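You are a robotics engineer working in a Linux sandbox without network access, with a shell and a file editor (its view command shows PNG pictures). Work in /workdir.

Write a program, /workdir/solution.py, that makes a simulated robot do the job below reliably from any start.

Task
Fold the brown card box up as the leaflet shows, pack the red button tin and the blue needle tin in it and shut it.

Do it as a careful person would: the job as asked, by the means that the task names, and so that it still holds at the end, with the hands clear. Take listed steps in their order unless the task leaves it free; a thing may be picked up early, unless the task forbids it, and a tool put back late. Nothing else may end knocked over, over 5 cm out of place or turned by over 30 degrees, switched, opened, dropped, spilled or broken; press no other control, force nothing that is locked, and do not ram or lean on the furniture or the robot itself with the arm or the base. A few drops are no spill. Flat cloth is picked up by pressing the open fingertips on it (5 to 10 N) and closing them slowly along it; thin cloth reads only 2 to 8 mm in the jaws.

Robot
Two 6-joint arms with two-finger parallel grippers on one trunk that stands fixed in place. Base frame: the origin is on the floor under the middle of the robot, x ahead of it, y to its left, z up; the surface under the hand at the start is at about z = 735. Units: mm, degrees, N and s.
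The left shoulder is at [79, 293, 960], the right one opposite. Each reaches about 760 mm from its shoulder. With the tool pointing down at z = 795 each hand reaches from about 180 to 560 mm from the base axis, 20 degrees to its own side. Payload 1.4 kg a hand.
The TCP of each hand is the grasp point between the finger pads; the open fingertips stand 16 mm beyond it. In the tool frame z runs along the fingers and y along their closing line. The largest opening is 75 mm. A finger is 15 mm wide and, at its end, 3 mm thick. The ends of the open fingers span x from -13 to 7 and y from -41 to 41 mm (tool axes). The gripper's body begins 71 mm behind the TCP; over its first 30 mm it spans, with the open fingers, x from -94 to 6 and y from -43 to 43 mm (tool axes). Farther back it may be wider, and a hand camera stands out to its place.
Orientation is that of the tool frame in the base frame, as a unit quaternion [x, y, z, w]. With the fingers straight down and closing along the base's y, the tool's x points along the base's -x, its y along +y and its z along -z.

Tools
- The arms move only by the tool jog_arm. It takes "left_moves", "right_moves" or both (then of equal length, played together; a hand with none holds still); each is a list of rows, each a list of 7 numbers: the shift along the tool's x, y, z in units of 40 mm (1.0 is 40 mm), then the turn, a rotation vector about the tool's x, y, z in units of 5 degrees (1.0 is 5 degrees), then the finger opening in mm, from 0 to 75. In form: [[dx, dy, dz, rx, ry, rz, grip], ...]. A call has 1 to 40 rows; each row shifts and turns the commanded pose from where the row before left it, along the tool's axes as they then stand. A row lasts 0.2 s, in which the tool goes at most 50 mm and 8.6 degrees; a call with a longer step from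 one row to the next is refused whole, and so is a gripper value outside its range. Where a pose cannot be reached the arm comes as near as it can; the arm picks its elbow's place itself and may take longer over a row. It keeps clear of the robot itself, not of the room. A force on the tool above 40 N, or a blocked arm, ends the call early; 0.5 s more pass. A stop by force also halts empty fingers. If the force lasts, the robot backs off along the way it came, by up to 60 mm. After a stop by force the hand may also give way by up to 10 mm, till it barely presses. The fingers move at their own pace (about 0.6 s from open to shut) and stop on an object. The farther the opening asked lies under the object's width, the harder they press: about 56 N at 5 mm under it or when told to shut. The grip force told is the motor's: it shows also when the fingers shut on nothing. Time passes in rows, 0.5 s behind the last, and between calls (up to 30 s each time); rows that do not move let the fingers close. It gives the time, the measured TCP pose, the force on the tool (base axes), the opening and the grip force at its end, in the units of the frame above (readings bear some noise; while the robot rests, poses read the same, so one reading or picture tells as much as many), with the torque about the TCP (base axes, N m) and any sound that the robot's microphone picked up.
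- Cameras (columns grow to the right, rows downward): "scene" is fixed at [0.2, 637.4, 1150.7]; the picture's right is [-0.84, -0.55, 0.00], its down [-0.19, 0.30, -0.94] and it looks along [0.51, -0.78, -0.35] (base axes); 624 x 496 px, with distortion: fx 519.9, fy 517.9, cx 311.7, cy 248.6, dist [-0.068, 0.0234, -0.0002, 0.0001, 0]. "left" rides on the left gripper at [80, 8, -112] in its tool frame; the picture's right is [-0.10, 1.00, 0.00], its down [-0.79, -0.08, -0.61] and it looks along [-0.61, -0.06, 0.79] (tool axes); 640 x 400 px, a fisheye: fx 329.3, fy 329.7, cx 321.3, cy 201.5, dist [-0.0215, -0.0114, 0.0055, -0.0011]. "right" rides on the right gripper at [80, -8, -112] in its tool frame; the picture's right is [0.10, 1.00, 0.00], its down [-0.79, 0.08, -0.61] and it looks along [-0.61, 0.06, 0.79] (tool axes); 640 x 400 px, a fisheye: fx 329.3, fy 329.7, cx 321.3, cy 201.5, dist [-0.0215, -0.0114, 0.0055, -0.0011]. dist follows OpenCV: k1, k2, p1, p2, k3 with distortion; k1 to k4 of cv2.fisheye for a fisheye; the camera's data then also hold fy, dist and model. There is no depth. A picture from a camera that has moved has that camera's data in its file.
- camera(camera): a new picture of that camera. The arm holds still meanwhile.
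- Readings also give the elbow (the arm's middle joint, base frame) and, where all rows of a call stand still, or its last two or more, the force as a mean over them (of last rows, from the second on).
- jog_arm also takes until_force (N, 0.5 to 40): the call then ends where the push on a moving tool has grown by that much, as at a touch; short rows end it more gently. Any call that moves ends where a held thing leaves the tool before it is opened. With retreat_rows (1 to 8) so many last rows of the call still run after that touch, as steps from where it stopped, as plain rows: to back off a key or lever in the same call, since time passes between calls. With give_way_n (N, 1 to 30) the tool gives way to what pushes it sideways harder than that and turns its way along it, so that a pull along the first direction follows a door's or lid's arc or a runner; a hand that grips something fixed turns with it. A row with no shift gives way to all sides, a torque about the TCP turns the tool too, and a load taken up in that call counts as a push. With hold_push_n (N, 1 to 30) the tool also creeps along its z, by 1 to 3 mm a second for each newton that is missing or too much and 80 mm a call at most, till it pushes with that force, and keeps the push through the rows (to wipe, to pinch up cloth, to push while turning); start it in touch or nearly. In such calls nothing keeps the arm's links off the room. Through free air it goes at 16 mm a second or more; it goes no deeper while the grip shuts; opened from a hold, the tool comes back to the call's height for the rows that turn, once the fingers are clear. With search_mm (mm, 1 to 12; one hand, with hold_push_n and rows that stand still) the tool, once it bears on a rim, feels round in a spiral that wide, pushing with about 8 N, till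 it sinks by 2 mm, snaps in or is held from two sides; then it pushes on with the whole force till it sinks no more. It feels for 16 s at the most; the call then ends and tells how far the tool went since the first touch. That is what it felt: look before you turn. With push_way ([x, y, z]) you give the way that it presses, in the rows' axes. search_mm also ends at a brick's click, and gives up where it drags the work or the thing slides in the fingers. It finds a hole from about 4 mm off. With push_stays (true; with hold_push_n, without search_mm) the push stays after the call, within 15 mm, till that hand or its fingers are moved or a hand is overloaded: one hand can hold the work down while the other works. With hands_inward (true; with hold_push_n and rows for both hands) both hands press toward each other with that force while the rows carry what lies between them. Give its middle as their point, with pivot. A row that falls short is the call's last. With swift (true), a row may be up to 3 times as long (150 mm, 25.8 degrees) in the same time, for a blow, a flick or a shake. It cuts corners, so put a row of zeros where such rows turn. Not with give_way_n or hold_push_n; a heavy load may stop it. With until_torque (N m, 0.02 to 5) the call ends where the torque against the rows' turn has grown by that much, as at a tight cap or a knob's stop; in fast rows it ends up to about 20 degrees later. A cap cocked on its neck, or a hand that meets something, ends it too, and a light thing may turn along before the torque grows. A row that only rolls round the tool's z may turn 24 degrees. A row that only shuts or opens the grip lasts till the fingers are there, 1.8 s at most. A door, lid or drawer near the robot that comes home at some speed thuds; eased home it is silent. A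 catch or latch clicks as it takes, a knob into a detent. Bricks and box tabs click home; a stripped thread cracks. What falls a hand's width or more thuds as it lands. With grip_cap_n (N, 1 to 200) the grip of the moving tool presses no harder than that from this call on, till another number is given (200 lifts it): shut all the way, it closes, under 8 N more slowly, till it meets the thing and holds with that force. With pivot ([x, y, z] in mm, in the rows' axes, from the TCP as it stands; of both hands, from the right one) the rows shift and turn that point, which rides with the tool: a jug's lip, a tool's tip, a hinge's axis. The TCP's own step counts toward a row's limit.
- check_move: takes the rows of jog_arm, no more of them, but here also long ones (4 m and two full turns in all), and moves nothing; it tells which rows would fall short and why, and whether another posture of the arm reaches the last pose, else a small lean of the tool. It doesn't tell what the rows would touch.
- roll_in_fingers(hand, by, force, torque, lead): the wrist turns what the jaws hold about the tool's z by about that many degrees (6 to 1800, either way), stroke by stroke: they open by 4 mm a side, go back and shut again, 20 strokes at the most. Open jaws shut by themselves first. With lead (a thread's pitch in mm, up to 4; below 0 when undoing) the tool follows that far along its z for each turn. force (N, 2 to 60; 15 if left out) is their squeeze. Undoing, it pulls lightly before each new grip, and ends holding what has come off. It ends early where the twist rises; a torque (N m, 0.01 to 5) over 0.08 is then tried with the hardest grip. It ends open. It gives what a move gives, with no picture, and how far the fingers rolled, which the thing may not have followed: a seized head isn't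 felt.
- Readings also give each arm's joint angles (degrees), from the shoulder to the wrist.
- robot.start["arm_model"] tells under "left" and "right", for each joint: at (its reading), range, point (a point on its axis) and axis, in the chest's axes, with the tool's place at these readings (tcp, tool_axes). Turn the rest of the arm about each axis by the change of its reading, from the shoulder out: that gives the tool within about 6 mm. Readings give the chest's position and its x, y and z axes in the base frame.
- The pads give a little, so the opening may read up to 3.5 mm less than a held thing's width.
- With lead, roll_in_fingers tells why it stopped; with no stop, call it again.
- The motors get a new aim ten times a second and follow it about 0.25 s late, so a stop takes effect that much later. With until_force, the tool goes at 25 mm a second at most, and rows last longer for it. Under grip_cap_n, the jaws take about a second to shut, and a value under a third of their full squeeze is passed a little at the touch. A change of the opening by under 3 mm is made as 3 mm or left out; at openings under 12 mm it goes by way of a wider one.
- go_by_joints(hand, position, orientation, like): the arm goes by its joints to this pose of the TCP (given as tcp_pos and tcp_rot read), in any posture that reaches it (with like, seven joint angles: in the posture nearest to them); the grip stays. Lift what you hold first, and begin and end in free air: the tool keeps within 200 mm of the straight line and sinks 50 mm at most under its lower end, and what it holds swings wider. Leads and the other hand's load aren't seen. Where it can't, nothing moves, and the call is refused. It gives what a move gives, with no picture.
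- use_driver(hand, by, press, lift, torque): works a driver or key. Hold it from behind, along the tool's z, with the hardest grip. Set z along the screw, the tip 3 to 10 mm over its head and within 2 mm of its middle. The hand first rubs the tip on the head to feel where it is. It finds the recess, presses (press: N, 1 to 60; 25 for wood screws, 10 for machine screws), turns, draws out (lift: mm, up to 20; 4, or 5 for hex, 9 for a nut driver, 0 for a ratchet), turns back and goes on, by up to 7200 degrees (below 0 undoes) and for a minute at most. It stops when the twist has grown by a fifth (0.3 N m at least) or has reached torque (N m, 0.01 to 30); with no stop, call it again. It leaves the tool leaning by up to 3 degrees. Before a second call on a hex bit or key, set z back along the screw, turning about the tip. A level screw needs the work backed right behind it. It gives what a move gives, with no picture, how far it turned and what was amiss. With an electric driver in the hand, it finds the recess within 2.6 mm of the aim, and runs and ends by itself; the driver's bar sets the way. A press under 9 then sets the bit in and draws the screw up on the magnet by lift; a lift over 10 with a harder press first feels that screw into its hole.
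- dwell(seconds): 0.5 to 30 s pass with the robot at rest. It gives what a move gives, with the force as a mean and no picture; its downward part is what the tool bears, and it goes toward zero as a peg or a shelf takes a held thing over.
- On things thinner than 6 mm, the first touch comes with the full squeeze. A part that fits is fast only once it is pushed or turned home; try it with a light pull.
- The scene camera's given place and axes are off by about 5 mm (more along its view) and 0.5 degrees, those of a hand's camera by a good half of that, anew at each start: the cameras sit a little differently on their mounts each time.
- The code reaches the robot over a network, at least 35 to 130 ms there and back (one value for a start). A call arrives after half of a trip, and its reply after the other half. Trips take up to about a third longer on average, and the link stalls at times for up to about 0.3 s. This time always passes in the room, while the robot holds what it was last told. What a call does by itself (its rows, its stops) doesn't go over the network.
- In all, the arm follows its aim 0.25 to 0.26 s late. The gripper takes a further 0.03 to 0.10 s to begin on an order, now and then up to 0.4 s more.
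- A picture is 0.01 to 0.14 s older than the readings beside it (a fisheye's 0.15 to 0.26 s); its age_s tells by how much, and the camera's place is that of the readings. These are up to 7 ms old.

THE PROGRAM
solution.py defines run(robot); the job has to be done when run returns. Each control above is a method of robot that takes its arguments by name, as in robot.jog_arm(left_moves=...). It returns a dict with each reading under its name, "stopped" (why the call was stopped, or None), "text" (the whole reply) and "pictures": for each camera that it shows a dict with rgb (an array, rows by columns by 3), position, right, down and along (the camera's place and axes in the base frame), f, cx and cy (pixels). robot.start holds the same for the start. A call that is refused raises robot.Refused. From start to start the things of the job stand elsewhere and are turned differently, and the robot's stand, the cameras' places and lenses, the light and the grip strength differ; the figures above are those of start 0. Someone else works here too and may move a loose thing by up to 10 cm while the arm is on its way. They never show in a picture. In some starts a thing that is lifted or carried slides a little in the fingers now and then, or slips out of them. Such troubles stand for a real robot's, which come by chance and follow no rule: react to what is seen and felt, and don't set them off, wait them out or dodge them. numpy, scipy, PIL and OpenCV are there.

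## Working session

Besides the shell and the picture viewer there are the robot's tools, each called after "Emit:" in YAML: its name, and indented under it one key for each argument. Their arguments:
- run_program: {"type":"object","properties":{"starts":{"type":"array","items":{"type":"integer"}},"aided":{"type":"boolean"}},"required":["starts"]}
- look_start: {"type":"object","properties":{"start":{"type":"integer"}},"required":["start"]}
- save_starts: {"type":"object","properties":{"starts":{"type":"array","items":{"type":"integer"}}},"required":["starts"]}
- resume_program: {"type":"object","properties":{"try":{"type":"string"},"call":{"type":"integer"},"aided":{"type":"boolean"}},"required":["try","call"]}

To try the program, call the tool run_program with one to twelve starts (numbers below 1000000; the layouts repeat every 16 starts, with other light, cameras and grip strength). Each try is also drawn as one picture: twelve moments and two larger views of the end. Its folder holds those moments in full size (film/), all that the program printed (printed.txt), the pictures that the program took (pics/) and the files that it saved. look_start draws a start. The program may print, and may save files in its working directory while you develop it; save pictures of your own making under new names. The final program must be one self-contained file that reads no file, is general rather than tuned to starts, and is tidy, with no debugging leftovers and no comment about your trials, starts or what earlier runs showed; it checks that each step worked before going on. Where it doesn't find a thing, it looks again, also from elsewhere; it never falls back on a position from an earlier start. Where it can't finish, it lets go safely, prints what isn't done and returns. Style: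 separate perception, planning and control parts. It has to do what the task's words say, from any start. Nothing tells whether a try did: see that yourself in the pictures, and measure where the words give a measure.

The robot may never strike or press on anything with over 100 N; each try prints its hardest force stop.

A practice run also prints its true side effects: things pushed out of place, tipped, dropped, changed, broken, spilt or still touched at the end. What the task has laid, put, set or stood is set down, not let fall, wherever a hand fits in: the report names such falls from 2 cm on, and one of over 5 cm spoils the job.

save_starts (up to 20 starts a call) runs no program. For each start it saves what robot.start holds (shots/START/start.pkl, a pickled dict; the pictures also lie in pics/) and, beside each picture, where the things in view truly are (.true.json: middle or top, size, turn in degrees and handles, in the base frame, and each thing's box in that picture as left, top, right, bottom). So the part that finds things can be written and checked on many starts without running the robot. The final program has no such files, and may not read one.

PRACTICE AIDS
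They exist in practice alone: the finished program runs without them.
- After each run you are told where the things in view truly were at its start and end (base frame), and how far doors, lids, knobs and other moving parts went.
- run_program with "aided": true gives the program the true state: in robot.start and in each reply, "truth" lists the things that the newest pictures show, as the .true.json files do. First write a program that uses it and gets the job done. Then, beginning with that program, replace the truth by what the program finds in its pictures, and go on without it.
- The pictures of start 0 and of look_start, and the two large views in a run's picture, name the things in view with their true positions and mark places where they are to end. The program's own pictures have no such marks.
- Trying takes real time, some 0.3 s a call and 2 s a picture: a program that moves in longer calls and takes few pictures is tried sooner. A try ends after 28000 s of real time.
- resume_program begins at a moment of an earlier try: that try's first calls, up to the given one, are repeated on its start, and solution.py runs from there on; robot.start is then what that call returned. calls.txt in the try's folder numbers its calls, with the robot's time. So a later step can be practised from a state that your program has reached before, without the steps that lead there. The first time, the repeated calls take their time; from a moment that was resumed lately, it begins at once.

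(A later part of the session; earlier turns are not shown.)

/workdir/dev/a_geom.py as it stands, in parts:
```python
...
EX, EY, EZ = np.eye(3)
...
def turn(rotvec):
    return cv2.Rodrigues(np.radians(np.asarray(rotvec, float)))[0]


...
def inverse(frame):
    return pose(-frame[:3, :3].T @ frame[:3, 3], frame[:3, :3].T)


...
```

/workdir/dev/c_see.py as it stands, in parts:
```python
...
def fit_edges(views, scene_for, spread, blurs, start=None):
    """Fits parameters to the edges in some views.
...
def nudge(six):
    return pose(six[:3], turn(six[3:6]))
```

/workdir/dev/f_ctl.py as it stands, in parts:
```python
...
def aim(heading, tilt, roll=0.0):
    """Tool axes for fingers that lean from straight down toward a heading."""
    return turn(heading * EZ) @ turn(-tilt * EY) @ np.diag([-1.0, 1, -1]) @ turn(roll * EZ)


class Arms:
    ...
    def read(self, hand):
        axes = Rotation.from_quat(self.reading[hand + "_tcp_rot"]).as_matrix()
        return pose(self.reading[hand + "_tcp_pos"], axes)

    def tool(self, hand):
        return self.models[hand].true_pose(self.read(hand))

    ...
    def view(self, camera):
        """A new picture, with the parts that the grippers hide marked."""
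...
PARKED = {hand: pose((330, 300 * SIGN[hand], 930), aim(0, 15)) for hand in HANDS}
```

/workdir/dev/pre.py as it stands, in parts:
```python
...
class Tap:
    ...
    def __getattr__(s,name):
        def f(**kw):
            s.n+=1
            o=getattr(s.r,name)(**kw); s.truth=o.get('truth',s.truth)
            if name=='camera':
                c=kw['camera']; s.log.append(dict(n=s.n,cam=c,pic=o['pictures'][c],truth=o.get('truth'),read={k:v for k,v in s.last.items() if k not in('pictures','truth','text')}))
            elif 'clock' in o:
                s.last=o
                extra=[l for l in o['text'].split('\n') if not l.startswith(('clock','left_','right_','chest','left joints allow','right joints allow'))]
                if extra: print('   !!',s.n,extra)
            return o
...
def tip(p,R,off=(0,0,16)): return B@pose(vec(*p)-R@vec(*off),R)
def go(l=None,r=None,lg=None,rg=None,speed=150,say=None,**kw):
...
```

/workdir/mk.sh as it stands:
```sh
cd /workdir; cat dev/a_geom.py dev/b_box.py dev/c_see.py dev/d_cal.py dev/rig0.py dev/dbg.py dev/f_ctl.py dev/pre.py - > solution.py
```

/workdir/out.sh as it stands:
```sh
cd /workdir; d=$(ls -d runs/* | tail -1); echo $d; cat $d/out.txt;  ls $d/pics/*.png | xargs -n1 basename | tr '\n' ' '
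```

```bash
cd /workdir; ls start0 start0/pics runs v; cat solution.py | tail -60; cat start0/pics/000_scene.json | head -50; cat shots/1/pics/000_scene.true.json 2>/dev/null | head -c 5000
```

```text
runs:
002_start0
003_start5
003_start9
004_start1
005_start1
006_start1
007_start1
008_start1
009_start1
010_start1
011_start1
012_start1
013_start1
014_start1

start0:
pics

start0/pics:
000_left.json
000_left.png
000_right.json
000_right.png
000_scene.json
000_scene.png

v:
a.png
all.png
b.png
leaf0.png
            return o
        return f
def mark(name):
    pickle.dump(dict(n=robot.n,B=B,tints=tints,err={h:A.models[h].errors for h in HANDS},ordered=A.ordered,grip=A.grip),open(name+'.pkl','wb')); print('MARK',name,robot.n)
def run(r):
    global A,B,robot,tints
    with open('out.txt','w') as fh, contextlib.redirect_stdout(fh):
        try:
            robot=Tap(r); A=Arms(robot)
            if RESUME:
                st=pickle.load(open('/workdir/runs/'+RESUME+'.pkl','rb'))
                robot.n=st['n'];B=st['B'];tints=st['tints'];A.models={h:ArmModel(h,st['err'][h]) for h in HANDS};A.ordered=st['ordered'];A.grip=st['grip']
            else:
                B,tints=survey(A,true_box(r.start['truth'])); mark('cal'); print([A.models[h].errors for h in HANDS])
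            main()
        except Exception: print(traceback.format_exc())
    pickle.dump(robot.log,open('log.pkl','wb')); pickle.dump(MOVES,open('moves.pkl','wb'))
def tip(p,R,off=(0,0,16)): return B@pose(vec(*p)-R@vec(*off),R)
def go(l=None,r=None,lg=None,rg=None,speed=150,say=None,**kw):
    P={}
    for h,t,g in (('left',l,lg),('right',r,rg)):
        if t is not None or g is not None: P[h]=[x if isinstance(x,tuple) else (x,g) for x in (t if isinstance(t,list) else [t])]
    A.follow(P,speed,**kw)
    MOVES.append((dict(A.ordered),{k:v for k,v in A.reading.items() if k!='text'}))
    if say is not None:
        for h in P:
            T=inverse(B)@A.tool(h);G=inverse(B)@A.goal(h)
            print(h[0],robot.n,'tip',apply(T,say),'err',apply(T,say)-apply(G,say),'F',A.force(h)@B[:3,:3],'w',A.opening(h),brief(robot.truth).split(')')[-1])
def look(c,off=None):
    v=A.view(c); s=''
    if off is not None:
        v.card_tint=tints[c];T=inverse(B)@A.tool(c);f=truth_state(robot.truth)[1]
        x,I,(S,)=fit_edges([v],lambda p:([T@nudge(p)@A.models[c].mount],f),[3,3,3,.4,.4,.4],[8,4,2,1])
        s=f'seen tip {apply(T@nudge(x),off)} model {apply(T,off)} {x[3:]} n={(S.sure>.4).sum()}/{len(S.sure)}'
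    print('   >>',robot.n,c,brief(robot.truth),s)
RESUME=None
MOVES=[]
def relook(c):
    global B
    v=A.view(c); v.card_tint=tints[c]; f=truth_state(robot.truth)[1]
    x,I,(S,)=fit_edges([v],lambda p:([inverse(B@table_pose(*p[:4]))@A.tool(c)@nudge(np.r_[0,0,0,p[4:]])@A.models[c].mount],f),[15,15,2,8,.3,.3,.3],[20,14,8,4,2,1])
    B=B@table_pose(x[0],x[1],0,x[3]); print('   relook',robot.n,x[:4],f'n={(S.sure>.4).sum()}/{len(S.sure)}',brief(robot.truth)); return x[2]
RESUME='007_start1/cal'
def main():
    for h in HANDS:
        T=A.models[h].read_pose(PARKED[h])
        A.reading=robot.go_by_joints(hand=h,position=T[:3,3].tolist(),orientation=Rotation.from_matrix(T[:3,:3]).as_quat().tolist()); A.ordered[h]=T
        print(*gap(T,A.read(h)),A.reading['clock'])
    print(robot.check_move(left_moves=[[0,0,0,0,0,0,75]])['text'])
    print(robot.check_move(left_moves=[[1,0,0,0,0,0,75]]*6)['text'])
    rng=np.random.default_rng(0)
    for Rs,x in (((aim(-40,15),aim(0,40)),-60),((aim(-70,45),aim(70,25,60)),150)):
        W=lambda k,d: tip(vec(x,(150,-150)[k],0)+d,Rs[k],(6.5,0,16))
        go(W(0,80*EZ),W(1,80*EZ),0,0)
        go(W(0,5*EZ),W(1,5*EZ))
        go(W(0,-8*EZ),W(1,-8*EZ),speed=25,say=(6.5,0,16))
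        for i in range(14):
            d=[vec(*rng.uniform(-8,8,2),rng.uniform(-10,-6)) for k in (0,1)]
            go(W(0,d[0]),W(1,d[1]),speed=60)
        go(W(0,60*EZ),W(1,60*EZ))
{"position": [0.2, 637.4, 1150.7], "right": [-0.8372, -0.5468, 0.0], "down": [-0.193, 0.2955, -0.9357], "along": [0.5116, -0.7834, -0.3529], "f": 519.9, "cx": 311.7, "cy": 248.6, "fy": 517.9, "dist": [-0.068, 0.0234, -0.0002, 0.0001, 0], "model": "radial", "age_s": 0.071}{"time_s": 0.0, "things": [{"name": "brown card box", "centre": [425.0, -14.0, 736.0], "size": [153.0, 153.0, 3.0], "yaw": -98.0, "tilt": 0, "foot_top_z": [735.0, 738.0], "box": [236, 273, 328, 312]}, {"name": "red button tin", "centre": [391.0, 259.0, 744.0], "size": [54.0, 54.0, 19.0], "yaw": -91.0, "tilt": 0, "foot_top_z": [735.0, 754.0], "box": [245, 228, 269, 244]}, {"name": "brown card box inside", "top": [427.0, -14.0, 738.0], "size": [126.0, 116.0], "yaw": -98.0}, {"name": "blue needle tin", "centre": [417.0, -256.0, 744.0], "size": [80.0, 44.0, 18.0], "yaw": -70.0, "tilt": 0, "foot_top_z": [735.0, 753.0], "box": [269, 342, 322, 386]}, {"name": "small orange t-shirt", "centre": [601.0, 568.0, 766.0], "corners": [[672.0, 464.0, 737.0], [694.0, 617.0, 736.0], [503.0, 644.0, 753.0], [513.0, 547.0, 809.0]], "top_z": 836.0, "own_corners": [[569.0, 557.0, 744.0], [595.0, 550.0, 736.0], [659.0, 482.0, 736.0], [574.0, 668.0, 737.0]], "lies_open": 0.21, "neck": [645.0, 585.0, 737.0], "box": [288, 160, 363, 206]}, {"name": "brown card box left front ear", "centre": [337.0, 100.0, 736.0], "handles": [[313.0, 93.0, 736.0]], "moves": "turns", "axis": [0.13, 0.99, 0.0], "pivot": [366.0, 97.0, 736.0], "now": -0.0, "shut_open": [90.0, 0.0], "box": [217, 263, 250, 274]}, {"name": "brown card box right front ear", "centre": [310.0, -101.0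, 736.0], "handles": [[288.0, -93.0, 736.0]], "moves": "turns", "axis": [0.13, 0.99, 0.0], "pivot": [339.0, -105.0, 736.0], "now": -0.0, "shut_open": [90.0, 0.0], "box": [198, 312, 238, 327]}, {"name": "small folded t-shirt", "centre": [408.0, 827.0, 766.0], "size": [189.0, 229.0, 21.0], "yaw": -89.0, "tilt": 0, "foot_top_z": [756.0, 777.0], "box": [242, 158, 289, 177]}]}
```

View /workdir/start0/pics/000_scene.png

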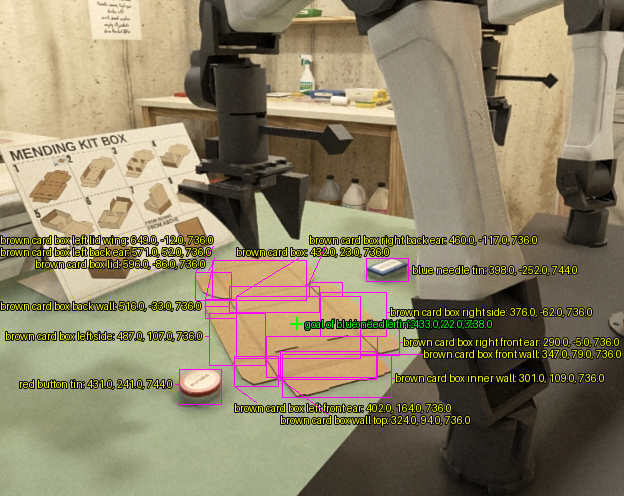

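View /workdir/start0/pics/000_left.png

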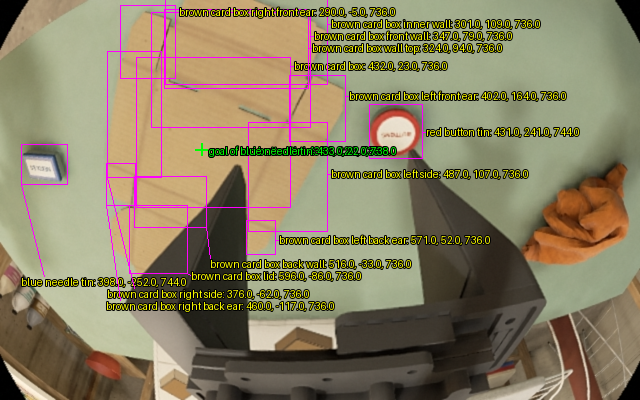

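View /workdir/v/leaf0.png

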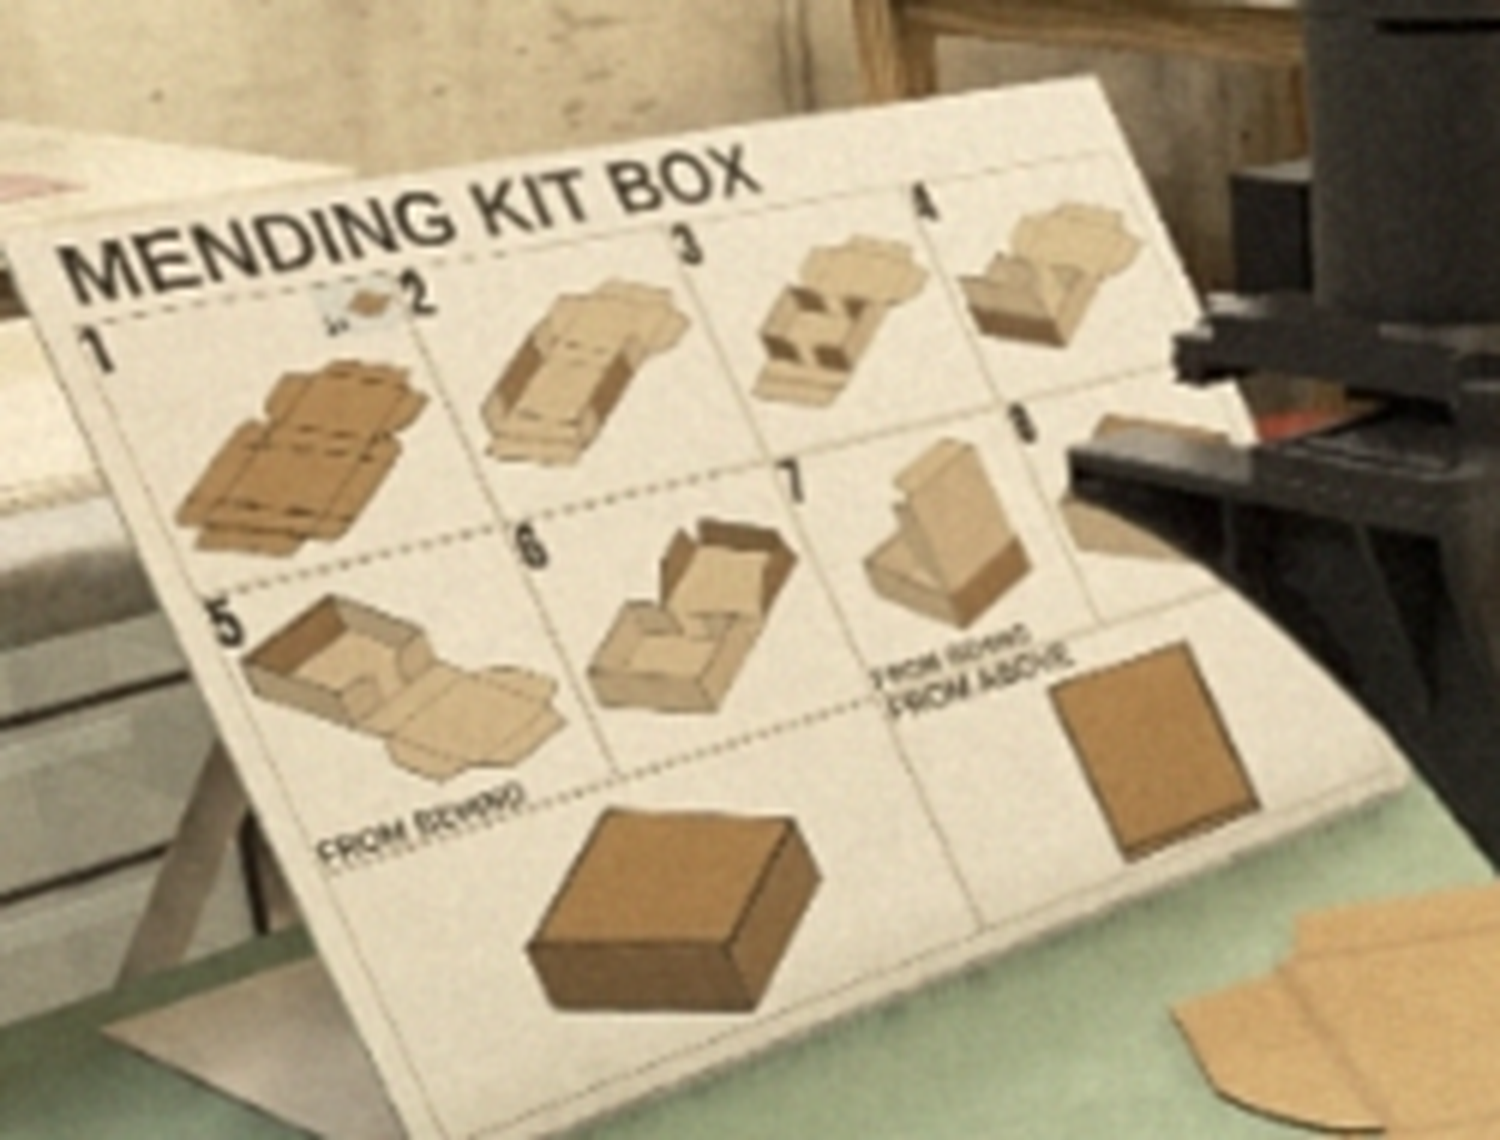

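```bash
cd /workdir; for r in 010 011 012 013; do echo == $r; cat runs/${r}_start1/out.txt | head -50; done; ls runs/013_start1 runs/013_start1/*
```

```text
== 010
l 23 tip [34.5 51.2 -1.4] err [-2.  -0.7  5.3] F [-6.4  4.3 13.1] w 0.0  
r 23 tip [-136.7 -101.7    5.5] err [-0.7 -1.7  0.5] F [-1.  -2.6  1.5] w 74.9  
r 25 tip [-137.1 -101.5   -1.4] err [-1.1 -1.5  3.1] F [-3.  -6.1 26.4] w 74.9  
r 26 tip [-137.2 -101.2   -0.7] err [-1.2 -1.2  1.3] F [-1.9 -3.2 16.4] w 74.9  
r 27 tip [-134.9 -102.6   -1.4] err [-12.9  -2.6   0.6] F [-7.6 -6.3 20.6] w 74.9  
r 28 tip [-109.2 -100.3   35.2] err [-1.  -0.3 -0.7] F [-1.9 -0.2 -1.4] w 74.9  rfe=1
r 30 tip [-137.9 -101.    -1.6] err [-1.9 -1.   2.9] F [-2.8 -5.5 23. ] w 74.9  rfe=1
r 31 tip [-137.5 -100.9   -0.4] err [-1.5 -0.9  1.6] F [-1.2 -2.6 10.8] w 74.9  rfe=1
r 32 tip [-135.1 -102.5   -1.9] err [-21.1  -2.5   0.1] F [-8.9 -6.1 19.9] w 74.9  rfe=1
r 33 tip [-110.6 -106.6   31.6] err [-10.4  -6.6  -4.3] F [-1.1  0.9 -2.2] w 74.9  rfe=33
MARK up 33
   >> 34 right ([432.0, -18.0, 736.0], -5.0, 0) rfe=33 seen tip [-123.3  -96.9   31. ] model [-110.6 -106.6   31.6] [0.8 0.7 2.1] n=227/233
r 35 tip [-141.7 -102.1   18.9] err [-1.7 -2.1 -1.1] F [ 2.3  2.3 -1.7] w 74.9  rfe=11
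r 36 tip [-107.  -106.6   15.8] err [-12.   -6.6  -4.2] F [-3.4 -2.4 -0.2] w 74.9  rfe=20
r 37 tip [-136.7 -102.4   13.6] err [-1.7 -2.4 -1.4] F [ 1.7  1.6 -2.5] w 74.9  rfe=13
r 38 tip [ -92.3 -107.1   17. ] err [-12.3  -7.1  -3. ] F [-4.5 -1.4  0.4] w 74.9  rfe=21
r 39 tip [-136.8 -102.6   13.5] err [-1.8 -2.6 -1.5] F [ 1.9  2.  -1.8] w 74.9  rfe=13
r 40 tip [-70.8 -99.6  19.8] err [-0.8  0.4 -0.2] F [-2.3 -1.2  1.3] w 74.9  rfe=13
r 41 tip [-136.7 -101.7   13. ] err [-1.7 -1.7 -2. ] F [ 2.8  2.6 -2.1] w 74.9  rfe=13
r 42 tip [ -60.5 -100.    19.3] err [-0.5  0.  -0.7] F [-0.9 -1.6 -0.7] w 74.9  rfe=13
r 43 tip [-136.9 -102.1   12.3] err [-1.9 -2.1 -2.7] F [ 2.5  1.4 -2.9] w 74.9  rfe=13
r 44 tip [ -45.7 -100.4   19.4] err [-0.7 -0.4 -0.6] F [-2.7 -2.3  0.3] w 74.9  rfe=13
r 45 tip [-137.5 -102.1   12.5] err [-2.5 -2.1 -2.5] F [ 3.   1.2 -2. ] w 74.9  rfe=13
   >> 47 scene ([445.0, -19.0, 736.0], 2.0, 0) rfe=13 
== 011
l 34 tip [39.1 47.9 -1.6] err [ 2.6 -4.   9.1] F [-5.9  5.4 17.7] w 0.0  rfe=33
   relook 35 [ 8.7 -5.   0.7  2.6] n=230/234 ([432.0, -18.0, 736.0], -5.0, 0) rfe=33
r 36 tip [-100.6 -101.5   43.3] err [-5.1 -1.5 -2.3] F [-1.6 -0.9 -2. ] w 74.9  rfe=58
r 37 tip [-127.4 -102.4   33.3] err [-2.4 -2.4 -1.7] F [ 3.3  1.1 -0.4] w 74.9  rfe=26
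r 38 tip [ -85.8 -100.4   29.8] err [-0.8 -0.4 -0.2] F [-3.1 -0.9  0.6] w 74.9  rfe=26
r 39 tip [-127.1 -102.1   28.2] err [-2.1 -2.1 -1.8] F [ 2.3  2.  -0.8] w 74.9  rfe=26
r 40 tip [ -70.6 -100.4   29.5] err [-0.6 -0.4 -0.5] F [-2.  -1.6  0.5] w 74.9  rfe=26
r 41 tip [-126.7 -102.    29.4] err [-1.7 -2.  -0.6] F [ 2.1  0.9 -2. ] w 74.9  rfe=26
r 42 tip [ -55.3 -101.3   31.6] err [-0.3 -1.3  1.6] F [-3.  -1.9  1.2] w 74.9  rfe=26
r 43 tip [-127.6 -101.7   29.3] err [-2.6 -1.7 -0.7] F [ 2.2  1.7 -2.5] w 74.9  rfe=26
r 44 tip [ -40.7 -100.8   30.5] err [-0.7 -0.8  0.5] F [-3.4 -0.5  1. ] w 74.9  rfe=26
r 45 tip [-126.9 -102.3   29. ] err [-1.9 -2.3 -1. ] F [ 2.6  1.8 -1.7] w 74.9  rfe=26
r 46 tip [-25.4 -99.8  30.4] err [-0.4  0.2  0.4] F [-3.2 -2.1  1.2] w 74.9  rfe=26
r 47 tip [-126.9 -102.2   29. ] err [-1.9 -2.2 -1. ] F [ 2.2  1.1 -1.3] w 74.9  rfe=26
   >> 49 scene ([434.0, -21.0, 736.0], -4.0, 0) rfe=26 
   relook 50 [-0.1 -1.3  0.5  1.1] n=231/235 ([434.0, -21.0, 736.0], -4.0, 0) rfe=26
r 51 tip [ -31.7 -101.8    8.7] err [-1.7 -1.8  0.7] F [-0.2  0.5  1.9] w 74.9  rfe=26
r 52 tip [-127.1 -101.8   28.4] err [-2.1 -1.8 -1.6] F [ 2.5  2.2 -1.7] w 74.9  rfe=26
   relook 54 [ 0.4 -0.4  0.5 -0.1] n=230/235 ([434.0, -21.0, 736.0], -4.0, 0) rfe=26
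== 012
   relook 35 [ 8.7 -5.   0.7  2.6] n=230/234 ([432.0, -18.0, 736.0], -5.0, 0) rfe=33
r 37 tip [ -77.4 -101.3   39.6] err [-4.4 -1.3 -0.4] F [-3.1 -1.8  1.2] w 74.9  rfe=81
r 38 tip [-107.4 -101.7   23.8] err [-2.  -1.7  0.3] F [0.6 0.3 1.2] w 74.9  rfe=48
r 39 tip [ -60.4 -101.    35.1] err [-4.3 -1.  -1.2] F [-5.  -1.1  1.8] w 74.9  rfe=106
r 40 tip [-103.1 -101.2   28.2] err [-2.3 -1.2 -0.5] F [ 3.   0.3 -0.5] w 74.9  rfe=53
r 41 tip [ -46.5 -101.    25.9] err [-4.1 -1.   0.2] F [-3.9 -1.1  1.4] w 74.9  rfe=132
r 42 tip [ -97.8 -102.4   32.6] err [-2.4 -2.4 -0.5] F [ 2.9  0.8 -1.9] w 74.9  rfe=67
r 43 tip [ -37.9 -101.    15. ] err [-2.5 -1.   1.3] F [-3.6 -1.   1.7] w 74.9  rfe=154
r 44 tip [ -93.3 -102.6   35.7] err [-2.8 -2.6 -0.2] F [ 3.2  1.4 -0.5] w 74.9  rfe=79
r 45 tip [ -35.2 -101.4    4.2] err [-2.2 -1.4  2.8] F [-4.4 -3.3  9. ] w 74.9  rfe=172
r 46 tip [ -88.7 -101.7   37.3] err [-2.8 -1.7 -0.6] F [ 3.4  1.6 -1.5] w 74.9  rfe=90
   >> 47 scene ([434.0, -20.0, 736.0], -4.0, 0) rfe=90 
   >> 48 right ([434.0, -20.0, 736.0], -4.0, 0) rfe=90 
r 49 tip [ -35.1 -101.6    4.4] err [-2.1 -1.6  3. ] F [-3.5 -1.7  7.5] w 74.9  rfe=172
r 51 tip [ -87.7 -102.3   37.9] err [-1.8 -2.3  0.1] F [ 2.7  1.  -0.7] w 74.9  rfe=104
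MARK ear 51
== 013
   relook 35 [ 8.7 -5.   0.7  2.6] n=230/234 ([432.0, -18.0, 736.0], -5.0, 0) rfe=33
120 0 114.3 56.9 51.7 6.3
120 0 114.2 59.6 55.2 5.6
120 0 115.6 61.8 58.7 5.6
120 5 116.4 67.7 67.8 13.8
120 10 115.1 67.7 81.9 20.9
120 20 115.7 67.9 106.0 34.3
120 30 114.7 67.9 140.1 49.8
120 60 112.7 67.9 204.7 94.8
150 0 143.5 74.8 210.2 8.8
150 10 143.8 85.6 226.3 22.8
150 30 145.5 86.9 262.4 48.5
178 0 172.0 93.6 268.0 9.1
178 10 172.0 103.6 284.1 24.2
178 30 172.0 103.9 320.1 49.7
103.8
103.8
103.8
   relook 78 [ 1.8 -2.9  0.2  0.4] n=204/242 ([435.0, -23.0, 736.0], -5.0, 0) rfe=104
MARK ear 78
runs/013_start1/calls.txt
runs/013_start1/ear.pkl
runs/013_start1/film.png
runs/013_start1/log.pkl
runs/013_start1/moves.pkl
runs/013_start1/out.txt
runs/013_start1/printed.txt
runs/013_start1/solution.py

runs/013_start1:
calls.txt
ear.pkl
film
film.png
log.pkl
moves.pkl
out.txt
pics
printed.txt
solution.py

runs/013_start1/film:
00_43s.png
01_55s.png
02_60s.png
03_80s.png
04_104s.png
05_172s.png
06_203s.png
07_260s.png
08_281s.png
09_351s.png
10_381s.png
11_412s.png

runs/013_start1/pics:
046_right.json
046_right.png
105_right.json
105_right.png
```

```bash
cd /workdir; for r in 007 008 009; do echo == $r; sed -n '/^def main/,$p' runs/${r}_start1/solution.py; cat runs/${r}_start1/out.txt | head -40; done; python -c "
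import cv2
print(cv2.imread('runs/009_start1/film.png').shape, cv2.imread('runs/013_start1/film/03_80s.png').shape)"; ls runs/009_start1/film
```

```text
== 007
def main():
    RL=aim(-60,25); RR=turn(10*EX)@aim(0,25); o=(6.5,-38,16)
    go(tip((0,50,150),RL),tip((0,-140,150),RR,o),0,75)
    go(tip((0,50,20),RL),tip((0,-130,20),RR,o))
    go(tip((0,50,-2),RL),tip((0,-130,5),RR,o),speed=25)
    look('right',o);look('left',(6.5,0,16))
    for z in (2,0.5,-1,-2.5): go(r=tip((0,-130,z),RR,o),say=o)
    look('right',o)
    for z in (-1,0): go(r=tip((0,-130,z),RR,o),say=o)
    for y in (-125,-119,-113): go(r=tip((0,y,0),RR,o),say=o,speed=15)
    look('right',o)
    for z in (1,2,4,8): go(r=tip((0,y,z),RR,o),say=o,speed=10)
    for a in (20,35,60):
        go(r=tip((0,-76.5-38*cos(a),38*sin(a)),RR,o),speed=20,say=o)
    look('scene'); look('right',o)
    go(r=tip((0,-130,33),RR,o),speed=50,say=o)
9 sightings
MARK cal 20
[array([ 1.6, -0.2,  0.8, -1.2,  0.5, -2.7, -5.7, -0.3, -0.4, -0. , -0.3, -0.1]), array([-1.5,  0.5,  0.8,  1.4, -1.3, -4.8, -4.3,  2. ,  3.7, -0.1, -0.2,  0.1])]
   >> 24 right ([425.0, -14.0, 736.0], -8.0, 0)  seen tip [  -0.  -131.3    7.3] model [  -1.4 -130.     5.9] [-0.   0.2 -0.1] n=152/161
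   >> 25 left ([425.0, -14.0, 736.0], -8.0, 0)  seen tip [-3.5 55.3  1.5] model [-3.9 55.5 -0. ] [-0.3 -0.1  0.1] n=201/207
r 26 tip [  -0.8 -129.9    3.6] err [-0.8  0.1  1.6] F [-1.  -0.4  1.5] w 74.9  
r 27 tip [  -1.3 -130.3    1.6] err [-1.3 -0.3  1.1] F [ 0.5  1.4 -0.1] w 74.9  
r 28 tip [  -1.  -130.1    0.2] err [-1.  -0.1  1.2] F [-0.8 -0.7  1.3] w 74.9  
r 29 tip [  -1.4 -130.1   -0.9] err [-1.4 -0.1  1.6] F [-0.8 -0.7  2.5] w 74.9  
   >> 30 right ([425.0, -14.0, 736.0], -8.0, 0)  seen tip [  -0.2 -131.1    0.9] model [  -1.4 -130.1   -0.9] [-0.1  0.2  0. ] n=148/157
r 31 tip [  -1.2 -130.4   -0.9] err [-1.2 -0.4  0.1] F [ 0.7  0.1 -2. ] w 74.9  
r 32 tip [  -1.1 -130.5   -0.4] err [-1.1 -0.5 -0.4] F [ 0.8  0.8 -2. ] w 74.9  
r 33 tip [   0.3 -125.1    1.4] err [ 0.3 -0.1  1.4] F [-1.9 -2.1  0.2] w 74.9  
r 34 tip [   0.4 -118.4    1.1] err [0.4 0.6 1.1] F [-1.8 -2.7  1.4] w 74.9  
r 35 tip [  -0.1 -112.7    0.9] err [-0.1  0.3  0.9] F [-2.5 -3.   0.9] w 74.9  
   >> 36 right ([425.0, -14.0, 736.0], -8.0, 0)  seen tip [   1.6 -114.4    2.3] model [  -0.1 -112.7    0.9] [-0.   0.1 -0. ] n=126/133
r 37 tip [   0.7 -112.5    2. ] err [0.7 0.5 1. ] F [ 0.1  1.1 -1.2] w 74.9  
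r 38 tip [   0.2 -112.8    2. ] err [ 0.2  0.2 -0. ] F [ 1.1 -0.  -0.7] w 74.9  
r 39 tip [  -1.1 -112.9    3.1] err [-1.1  0.1 -0.9] F [ 0.9  0.  -1.6] w 74.9  
r 40 tip [  -0.9 -113.1    7.1] err [-0.9 -0.1 -0.9] F [ 0.1  0.2 -3. ] w 74.9  
r 41 tip [  -1.3 -113.1   11.3] err [-1.3 -0.9 -1.7] F [ 0.5 -0.4 -2.2] w 74.9  
r 42 tip [  -1.6 -107.6   20.5] err [-1.6  0.1 -1.3] F [ 0.1 -1.8 -2.3] w 74.9  
r 43 tip [ -1.  -95.1  32.2] err [-1.   0.4 -0.7] F [-0.4 -1.4 -1.1] w 74.9  
   >> 44 scene ([425.0, -14.0, 736.0], -8.0, 0)  
   >> 45 right ([425.0, -14.0, 736.0], -8.0, 0)  seen tip [  0.1 -97.1  33.1] model [ -1.  -95.1  32.2] [ 0.   0.2 -0. ] n=120/120
r 46 tip [  -2.5 -131.2   31.7] err [-2.5 -1.2 -1.3] F [ 3.2  3.3 -1.8] w 74.9  
== 008
def main():
    RL=aim(-60,25); RR=turn(10*EX)@aim(0,25); o=(6.5,-38,16)
    go(tip((0,50,150),RL),tip((0,-140,150),RR,o),0,75)
    go(tip((0,50,20),RL),tip((0,-130,20),RR,o))
    go(tip((0,50,-3),RL),tip((0,-130,5),RR,o),speed=25,say=o)
    for lean,tilt in ((10,25),(30,25),(50,15)):
        RR=turn(lean*EX)@aim(0,tilt)
        go(r=tip((0,-129,15),RR,o),speed=50)
        for z in (3,-3,-4.5,-6): go(r=tip((0,-128,z),RR,o),say=o,speed=25)
        look('right',o)
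        for z in (-2.5,): go(r=tip((0,-128,z),RR,o),say=o)
        for y in (-122,-112): go(r=tip((0,y,z),RR,o),say=o,speed=15)
        look('right',o)
        for z in (-1,1,4,8): go(r=tip((0,y,z),RR,o),say=o,speed=10)
        if truth_state(robot.truth)[1]['right side']>3: break
    else: return
    for a in (20,35,60):
        go(r=tip((0,-76.5-38*cos(a),38*sin(a)),RR,o),speed=20,say=o)
    look('scene'); look('right',o)
    go(r=tip((0,-130,33),RR,o),speed=50,say=o)
    mark('up')
l 23 tip [-37.   36.5  -0.6] err [-1.2  0.4  5.1] F [-3.8  2.   9.3] w 0.0  
r 23 tip [  -1.5 -130.4    6. ] err [-1.5 -0.4  1. ] F [-0.2 -0.3  2.1] w 74.9  
r 25 tip [  -1.4 -128.6    4.4] err [-1.4 -0.6  1.4] F [-0.7 -0.3  2. ] w 74.9  
r 26 tip [  -1.6 -128.3   -1.8] err [-1.6 -0.3  1.2] F [-1.5 -0.5  1.7] w 74.9  
r 27 tip [  -1.2 -128.5   -2.3] err [-1.2 -0.5  2.2] F [-1.3 -0.4  2.8] w 74.9  
r 28 tip [  -1.1 -128.9   -3.2] err [-1.1 -0.9  2.8] F [-3.8 -1.8  9.9] w 74.9  
   >> 29 right ([425.0, -14.0, 736.0], -8.0, 0)  seen tip [  -0.1 -129.2   -0.7] model [  -1.1 -128.9   -3.2] [-0.   0.1 -0.2] n=140/148
r 30 tip [  -1.  -128.5   -2.5] err [-1.  -0.5 -0. ] F [-2.2 -0.4  3.3] w 74.9  
r 31 tip [  -0.3 -124.    -1.8] err [-0.3 -2.   0.7] F [-2.8 -4.3  3.3] w 74.9  
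r 32 tip [  -0.2 -122.4   -2. ] err [ -0.2 -10.4   0.5] F [-0.7 -5.5  0.5] w 74.9  
   >> 33 right ([425.0, -14.0, 736.0], -8.0, 0)  seen tip [   1.5 -125.5   -0.5] model [  -0.2 -122.4   -2. ] [ 0.4  0.1 -0. ] n=119/126
r 34 tip [  -0.2 -122.3   -1.5] err [ -0.2 -10.3  -0.5] F [-1.1 -3.9 -0.3] w 74.9  
r 35 tip [  -0.  -122.3   -0.9] err [ -0.  -10.3  -1.9] F [ 1.4 -4.3 -1.6] w 74.9  rs=1
r 36 tip [   0.1 -122.2    1.4] err [  0.1 -10.2  -2.6] F [ 1.1 -2.  -3.3] w 74.9  rs=3
r 37 tip [  -2.5 -115.7    5.9] err [-2.5 -3.7 -2.1] F [ 0.8  0.7 -1.7] w 74.9  rs=1
r 39 tip [  -0.7 -129.     3.1] err [-0.7 -1.   0.1] F [ 0.2 -0.5  1.4] w 74.9  rs=1
r 40 tip [  -0.9 -129.2   -1.6] err [-0.9 -1.2  1.4] F [-2.9 -2.   7.2] w 74.9  rs=1
r 41 tip [  -1.2 -128.9   -2.1] err [-1.2 -0.9  2.4] F [-5.4 -6.3 15.7] w 74.9  rs=1
r 42 tip [  -1.4 -128.7   -2.8] err [-1.4 -0.7  3.2] F [-6.8 -6.2 18.6] w 74.9  rs=1
   >> 43 right ([425.0, -14.0, 736.0], -8.0, 0) rs=1 seen tip [   0.1 -130.2   -0.2] model [  -1.4 -128.7   -2.8] [-0.  -0.3 -0.1] n=150/154
r 44 tip [  -0.9 -128.9   -1.7] err [-0.9 -0.9  0.8] F [-1.5 -2.1  6.4] w 74.9  rs=1
r 45 tip [  -1.6 -127.5   -2.5] err [-1.6 -5.5  0. ] F [-4.7 -8.8 17.6] w 74.9  rs=1
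r 46 tip [  -1.7 -126.5   -3.2] err [ -1.7 -14.5  -0.7] F [ -9.9 -14.7  26.3] w 74.9  rs=1
   >> 47 right ([425.0, -14.0, 736.0], -8.0, 0) rs=1 seen tip [   0.2 -130.    -0.4] model [  -1.7 -126.5   -3.2] [ 0.1 -0.4 -0.1] n=147/149
r 48 tip [  -1.6 -126.6   -2.9] err [ -1.6 -14.6  -1.9] F [ -8.2 -14.4  24.4] w 74.9  rs=1
r 49 tip [  -1.7 -126.8   -2. ] err [ -1.7 -14.8  -3. ] F [-1.8 -8.9 16.4] w 74.9  rs=1
r 50 tip [  -1.  -126.2   -0.8] err [ -1.  -14.2  -4.8] F [ 2.2 -0.5 -2.6] w 74.9  rs=1
r 51 tip [  -1.5 -122.8    2.7] err [ -1.5 -10.8  -5.3] F [ 1.6 -2.4 -4.4] w 74.9  rs=3
r 52 tip [  -1.2 -115.3   10.6] err [-1.2 -3.1 -2.4] F [ 2.2  1.2 -3.5] w 74.9  rs=1
r 53 tip [   0.2 -108.3   20.4] err [ 0.2 -0.6 -1.4] F [-0.9 -0.6 -2.4] w 74.9  rs=1
r 54 tip [ -0.5 -95.4  31.8] err [-0.5  0.1 -1.1] F [ 0.5 -0.5 -2.5] w 74.9  rs=1
   >> 55 scene ([426.0, -14.0, 736.0], -8.0, 0) rs=1 
   >> 56 right ([426.0, -14.0, 736.0], -8.0, 0) rs=1 seen tip [ -0.3 -97.3  32.4] model [ -0.5 -95.4  31.8] [ 0.1 -0.1 -0.1] n=126/127
r 57 tip [  -2.  -130.5   31. ] err [-2.  -0.5 -2. ] F [ 3.1  1.6 -0.4] w 74.9  rs=1
MARK up 57
== 009
def main():
    RL=aim(-60,35); RR=turn(10*EX)@aim(0,25); o=(6.5,-38,16)
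    go(tip((0,50,150),RL),tip((0,-140,150),RR,o),0,75)
    go(tip((0,50,20),RL),tip((0,-130,20),RR,o))
    go(tip((0,50,-3),RL),tip((0,-130,5),RR,o),speed=25,say=o)
    for lean,tilt,push,sp in ((10,25,14,30),(10,25,25,30),(5,25,35,30)):
        RR=turn(lean*EX)@aim(0,tilt)
        go(r=tip((0,-129,15),RR,o),speed=50)
        go(r=[tip((0,-128,z),RR,o) for z in (-4.5,-2.5)],say=o,speed=25)
        go(r=tip((0,-123+push,-2.5),RR,o),say=o,speed=25)
        go(r=tip((0,-123+push,20),RR,o),say=o,speed=sp)
        if truth_state(robot.truth)[1]['right side']>6: break
    else: return
    mark('up')
    look('right',o)
    go(r=tip((0,-130,20),RR,o),speed=50,say=o)
    for y in (-95,-80,-70,-60):
        go(r=tip((0,y,15),RR,o),speed=50,say=o)
        go(r=tip((0,-115,15),RR,o),speed=50,say=o)
    look('scene')
l 23 tip [-37.2  34.9  -0.8] err [-1.7 -0.7  6. ] F [-6.4  3.1 12. ] w 0.0  
r 23 tip [  -1.3 -130.5    5.9] err [-1.3 -0.5  0.9] F [-1.  -2.   1.2] w 74.9  
r 25 tip [  -1.4 -128.6   -2.4] err [-1.4 -0.6  0.1] F [-1.4 -1.2  3.5] w 74.9  
r 26 tip [  -1.4 -122.3   -2. ] err [ -1.4 -13.3   0.5] F [-0.8 -4.   2.5] w 74.9  
r 27 tip [  -0.5 -111.2   18.6] err [-0.5 -2.2 -1.4] F [ 0.6 -0.  -1.3] w 74.9  rs=1
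r 29 tip [  -0.7 -128.7   -2.7] err [-0.7 -0.7 -0.2] F [-0.5 -1.2  3.9] w 74.9  rs=1
r 30 tip [  -0.3 -121.6   -2.4] err [ -0.3 -23.6   0.1] F [-1.2 -9.5  3.9] w 74.9  
r 31 tip [  -2.4 -103.9   17.7] err [-2.4 -5.9 -2.3] F [ 0.3  0.  -1.5] w 74.9  ls=1
r 33 tip [  -1.  -128.7   -2.6] err [-1.  -0.7 -0.1] F [-2.2 -1.4  2.4] w 74.9  ls=1
r 34 tip [  -0.4 -120.8    3.3] err [ -0.4 -32.8   5.8] F [ -2.9 -12.6  10.6] w 74.9  ls=1 rs=8
r 35 tip [   0.2 -118.6   18.8] err [  0.2 -30.6  -1.2] F [ 2.9 -5.8 -4.9] w 74.9  back=1 ls=3 rs=12
MARK up 35
   >> 36 right ([426.0, -14.0, 740.0], -8.0, 3) back=1 ls=3 rs=12 seen tip [  -0.6 -123.2   12.6] model [   0.2 -118.6   18.8] [-1.2  0.9  1. ] n=101/110
r 37 tip [  -1.6 -131.4   18.2] err [-1.6 -1.4 -1.8] F [ 2.2  2.9 -2.1] w 74.9  ls=1 rfe=1
r 38 tip [ -0.5 -95.   15.2] err [-0.5  0.   0.2] F [-2.3 -1.8  0. ] w 74.9  ls=1 rfe=1
r 39 tip [  -1.1 -116.3   13.5] err [-1.1 -1.3 -1.5] F [ 2.2  3.5 -2.2] w 74.9  ls=1 rfe=1
r 40 tip [ -0.  -82.1  15.2] err [-0.  -2.1  0.2] F [-2.2 -4.   1.4] w 74.9  ls=1 rfe=1
r 41 tip [  -1.7 -116.8   13.2] err [-1.7 -1.8 -1.8] F [ 1.7  2.7 -1.5] w 74.9  ls=1 rfe=1
r 42 tip [ -0.5 -80.   15. ] err [ -0.5 -10.   -0. ] F [-1.4 -6.7  0.2] w 74.9  ls=1 rfe=1
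r 43 tip [  -1.8 -116.2   13.1] err [-1.8 -1.2 -1.9] F [ 1.6  2.9 -1.3] w 74.9  ls=1 rfe=1
r 44 tip [ -1.8 -78.4  15. ] err [ -1.8 -18.4  -0. ] F [ -0.3 -10.8   1.5] w 74.5  ls=1 rfe=1
r 45 tip [  -1.8 -115.9   13.2] err [-1.8 -0.9 -1.8] F [ 2.8  1.8 -0.4] w 74.9  ls=1 rfe=1
   >> 46 scene ([427.0, -15.0, 736.0], -8.0, 0) ls=1 rfe=1 
(1000, 1280, 3) (400, 640, 3)
00_26s.png
01_33s.png
02_33s.png
03_38s.png
04_44s.png
05_49s.png
06_49s.png
07_55s.png
08_60s.png
09_64s.png
10_64s.png
11_64s.png
```

View /workdir/runs/013_start1/film/03_80s.png

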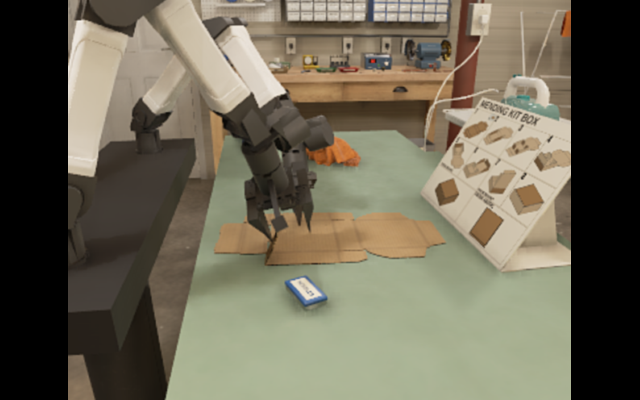

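```bash
cd /workdir; python - <<'E'
import re
s=open('dev/pre.py').read()
s=s.replace("'left joints allow','right joints allow'))]","'left joints allow','right joints allow')) and 'stops so far' not in l and 'until_force' not in l]")
open('dev/pre.py','w').write(s)
E
sh mk.sh <<'E'
RESUME='007_start1/cal'
def main():
    o=(0,-38,16)
    go(PARKED['left'],tip((-40,-145,100),aim(0,10),o),75,75)
    for lean,tilt in ((10,0),(10,8),(10,16),(10,24),(10,32),(10,42),(30,15),(45,15),(55,10),(62,10)):
        R=turn(lean*EX)@aim(0,tilt)
        go(r=tip((-40,-145,25),R,o))
        go(r=tip((-40,-145,7),R,o),speed=40)
        go(r=tip((-40,-145,-8),R,o),speed=4,until_force=4,say=o)
        print(lean,tilt,A.reading['stopped'],A.reading['clock'])
        v=A.view('right');v.card_tint=tints['right'];T=inverse(B)@A.tool('right')
        x,I,(S,)=fit_edges([v],lambda p:([T@nudge(p)@A.models['right'].mount],{}),[3,3,3,.4,.4,.4],[8,4,2,1])
        T2=T@nudge(x); print('   down in tool',np.round(-T2[2,:3],3).tolist(),'support',round(T2[2,3]+1.5,2),round(T[2,3]+1.5,2),(S.sure>.4).sum())
        go(r=tip((-40,-145,25),R,o))
E
```

```text
(no output)
```

Emit:
resume_program:
  try: "007_start1"
  call: 20
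  aided: true

```text
start 1: the program ran to its end; ended at 88 s after 51 calls; force stops 0; side effects: none; picture: runs/015_start1/film.png
truly, at the start (base frame, mm): brown card box middle [425.0, -14.0, 736.0], turned -98.0 degrees; red button tin middle [391.0, 259.0, 744.0], turned -91.0 degrees; brown card box inside top [427.0, -14.0, 738.0], turned -98.0 degrees; blue needle tin middle [417.0, -256.0, 744.0], turned -70.0 degrees; small orange t-shirt middle [601.0, 568.0, 766.0], its own corners (two of the hem, then the upper outer ends) [[569.0, 557.0, 744.0], [595.0, 550.0, 736.0], [659.0, 482.0, 736.0], [574.0, 668.0, 737.0]], the middle of its top edge [645.0, 585.0, 737.0], 21% lying open; brown card box left front ear middle [337.0, 100.0, 736.0], turned to -0.0 degrees (shut 90.0, open 0.0); brown card box right front ear middle [310.0, -101.0, 736.0], turned to -0.0 degrees (shut 90.0, open 0.0); small folded t-shirt middle [408.0, 827.0, 766.0], turned -89.0 degrees
truly, at the end (base frame, mm): brown card box middle [425.0, -14.0, 736.0], turned -98.0 degrees; red button tin middle [391.0, 259.0, 744.0], turned -91.0 degrees; brown card box inside top [427.0, -14.0, 738.0], turned -98.0 degrees; blue needle tin middle [418.0, -255.0, 744.0], turned -69.0 degrees; brown card box right side middle [412.0, -114.0, 736.0], turned to -0.0 degrees (shut 90.0, open 0.0); brown card box right front ear middle [310.0, -101.0, 736.0], turned to -0.0 degrees (shut 90.0, open 0.0); brown card box right back ear middle [512.0, -128.0, 736.0], turned to 0.0 degrees (shut 90.0, open 0.0); brown card box front wall middle [325.0, -1.0, 736.0], turned to -0.0 degrees (shut 90.0, open 0.0); brown card box wall top middle [297.0, 3.0, 736.0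], turned to -0.0 degrees (shut 90.0, open 0.0); brown card box inner wall middle [270.0, 7.0, 736.0], turned to 0.0 degrees (shut 90.0, open 0.0); brown card box back wall middle [526.0, -28.0, 736.0], turned to -0.0 degrees (shut 90.0, open 0.0); brown card box left side middle [439.0, 86.0, 736.0], turned to -0.0 degrees (shut 90.0, open 0.0); brown card box left front ear middle [337.0, 100.0, 736.0], turned to -0.0 degrees (shut 90.0, open 0.0); brown card box right lid wing middle [612.0, -131.0, 736.0], turned to 0.0 degrees (shut 90.0, open 0.0); brown card box lid middle [621.0, -40.0, 736.0], turned to 0.0 degrees (shut 90.0, open 0.0); brown card box left back ear middle [538.0, 73.0, 736.0], turned to 0.0 degrees (shut 90.0, open 0.0)
truly, parts that move: brown card box left front ear turns from 90 (shut) to 0 (open) degrees: -0 at the start, -0 to -0 on the way, -0 at the end; brown card box right front ear turns from 90 (shut) to 0 (open) degrees: -0 at the start, -0 to -0 on the way, -0 at the end; brown card box right side turns from 90 (shut) to 0 (open) degrees: -0 at the start, -0 to -0 on the way, -0 at the end; brown card box front wall turns from 90 (shut) to 0 (open) degrees: -0 at the start, -0 to -0 on the way, -0 at the end; brown card box wall top turns from 90 (shut) to 0 (open) degrees: -0 at the start, -0 to -0 on the way, -0 at the end; brown card box right back ear turns from 90 (shut) to 0 (open) degrees: 0 at the start, 0 to 0 on the way, 0 at the end; brown card box inner wall turns from 90 (shut) to 0 (open) degrees: 0 at the start, 0 to 0 on the way, 0 at the end; brown card box back wall turns from 90 (shut) to 0 (open) degrees: -0 at the start, -0 to -0 on the way, -0 at the end
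```

```bash
cd /workdir; sh out.sh
```

```text
runs/015_start1
   !! 24 ["stopped in row 16 (right hand): the force on the tool changed by as much as was asked; the commanded pose now lies on the row's line, as far along as the tool got"]
r 24 tip [ -39.8 -145.5   -2.7] err [0. 0. 0.] F [ 0.6 -0.1  2.8] w 74.9  
10 0 stopped in row 16 (right hand): the force on the tool changed by as much as was asked; the commanded pose now lies on the row's line, as far along as the tool got 35.7
   down in tool [0.004, -0.175, 0.985] support 22.83 21.11 103
   !! 29 ["stopped in row 14 (right hand): the force on the tool changed by as much as was asked; the commanded pose now lies on the row's line, as far along as the tool got"]
r 29 tip [ -40.2 -143.9   -1.6] err [0. 0. 0.] F [-0.2 -0.2  1.9] w 74.9  
10 8 stopped in row 14 (right hand): the force on the tool changed by as much as was asked; the commanded pose now lies on the row's line, as far along as the tool got 42.0
   down in tool [0.135, -0.18, 0.974] support 23.87 22.3 106
   !! 34 ["stopped in row 14 (right hand): the force on the tool changed by as much as was asked; the commanded pose now lies on the row's line, as far along as the tool got"]
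r 34 tip [ -40.  -145.4   -0.5] err [0. 0. 0.] F [ 0.2 -0.2  2.6] w 74.9  
10 16 stopped in row 14 (right hand): the force on the tool changed by as much as was asked; the commanded pose now lies on the row's line, as far along as the tool got 48.3
   down in tool [0.273, -0.175, 0.946] support 23.8 22.77 114
   !! 39 ["stopped in row 11 (right hand): the force on the tool changed by as much as was asked; the commanded pose now lies on the row's line, as far along as the tool got"]
r 39 tip [ -40.  -145.7    0.9] err [0. 0. 0.] F [-1.4 -0.4  2.7] w 74.9  
10 24 stopped in row 11 (right hand): the force on the tool changed by as much as was asked; the commanded pose now lies on the row's line, as far along as the tool got 54.0
   down in tool [0.398, -0.173, 0.901] support 23.78 23.34 135
   !! 44 ["stopped in row 9 (right hand): the force on the tool changed by as much as was asked; the commanded pose now lies on the row's line, as far along as the tool got"]
r 44 tip [ -39.9 -145.4    2.1] err [0. 0. 0.] F [0.7 1.2 3.4] w 74.9  
10 32 stopped in row 9 (right hand): the force on the tool changed by as much as was asked; the commanded pose now lies on the row's line, as far along as the tool got 59.1
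   down in tool [0.521, -0.168, 0.837] support 24.26 23.4 166
   !! 49 ["stopped in row 6 (right hand): the force on the tool changed by as much as was asked; the commanded pose now lies on the row's line, as far along as the tool got"]
r 49 tip [ -39.7 -145.1    3.7] err [0. 0. 0.] F [-1.4 -0.6  2.6] w 74.9  
10 42 stopped in row 6 (right hand): the force on the tool changed by as much as was asked; the commanded pose now lies on the row's line, as far along as the tool got 64.0
   down in tool [0.658, -0.171, 0.733] support 23.61 23.57 100
   !! 54 ["stopped in row 12 (right hand): the force on the tool changed by as much as was asked; the commanded pose now lies on the row's line, as far along as the tool got"]
r 54 tip [ -40.1 -145.3    0.3] err [0. 0. 0.] F [-0.8 -0.1  3.1] w 74.9  
30 15 stopped in row 12 (right hand): the force on the tool changed by as much as was asked; the commanded pose now lies on the row's line, as far along as the tool got 70.5
   down in tool [0.231, -0.498, 0.836] support 34.64 34.06 140
   !! 59 ["stopped in row 11 (right hand): the force on the tool changed by as much as was asked; the commanded pose now lies on the row's line, as far along as the tool got"]
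r 59 tip [ -39.6 -144.6    0.6] err [0. 0. 0.] F [ 0.  -0.1  1.2] w 74.9  
45 15 stopped in row 11 (right hand): the force on the tool changed by as much as was asked; the commanded pose now lies on the row's line, as far along as the tool got 76.2
   down in tool [0.187, -0.714, 0.675] support 40.56 39.99 158
   !! 64 ["stopped in row 10 (right hand): the force on the tool changed by as much as was asked; the commanded pose now lies on the row's line, as far along as the tool got"]
r 64 tip [ -40.9 -144.8    0.3] err [0. 0. 0.] F [ 1.4 -0.4  1.3] w 74.9  
55 10 stopped in row 10 (right hand): the force on the tool changed by as much as was asked; the commanded pose now lies on the row's line, as far along as the tool got 81.7
   down in tool [0.107, -0.823, 0.558] support 42.4 42.03 169
   !! 69 ["stopped in row 10 (right hand): the force on the tool changed by as much as was asked; the commanded pose now lies on the row's line, as far along as the tool got"]
r 69 tip [ -38.2 -144.     2.2] err [0. 0. 0.] F [-0.6  0.4  0.3] w 74.9  
62 10 stopped in row 10 (right hand): the force on the tool changed by as much as was asked; the commanded pose now lies on the row's line, as far along as the tool got 87.0
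   down in tool [0.101, -0.886, 0.452] support 45.01 44.6 170
026_right.png 032_right.png 038_right.png 045_right.png 051_right.png 057_right.png 062_right.png 069_right.png 075_right.png 081_right.png 087_right.png 
```

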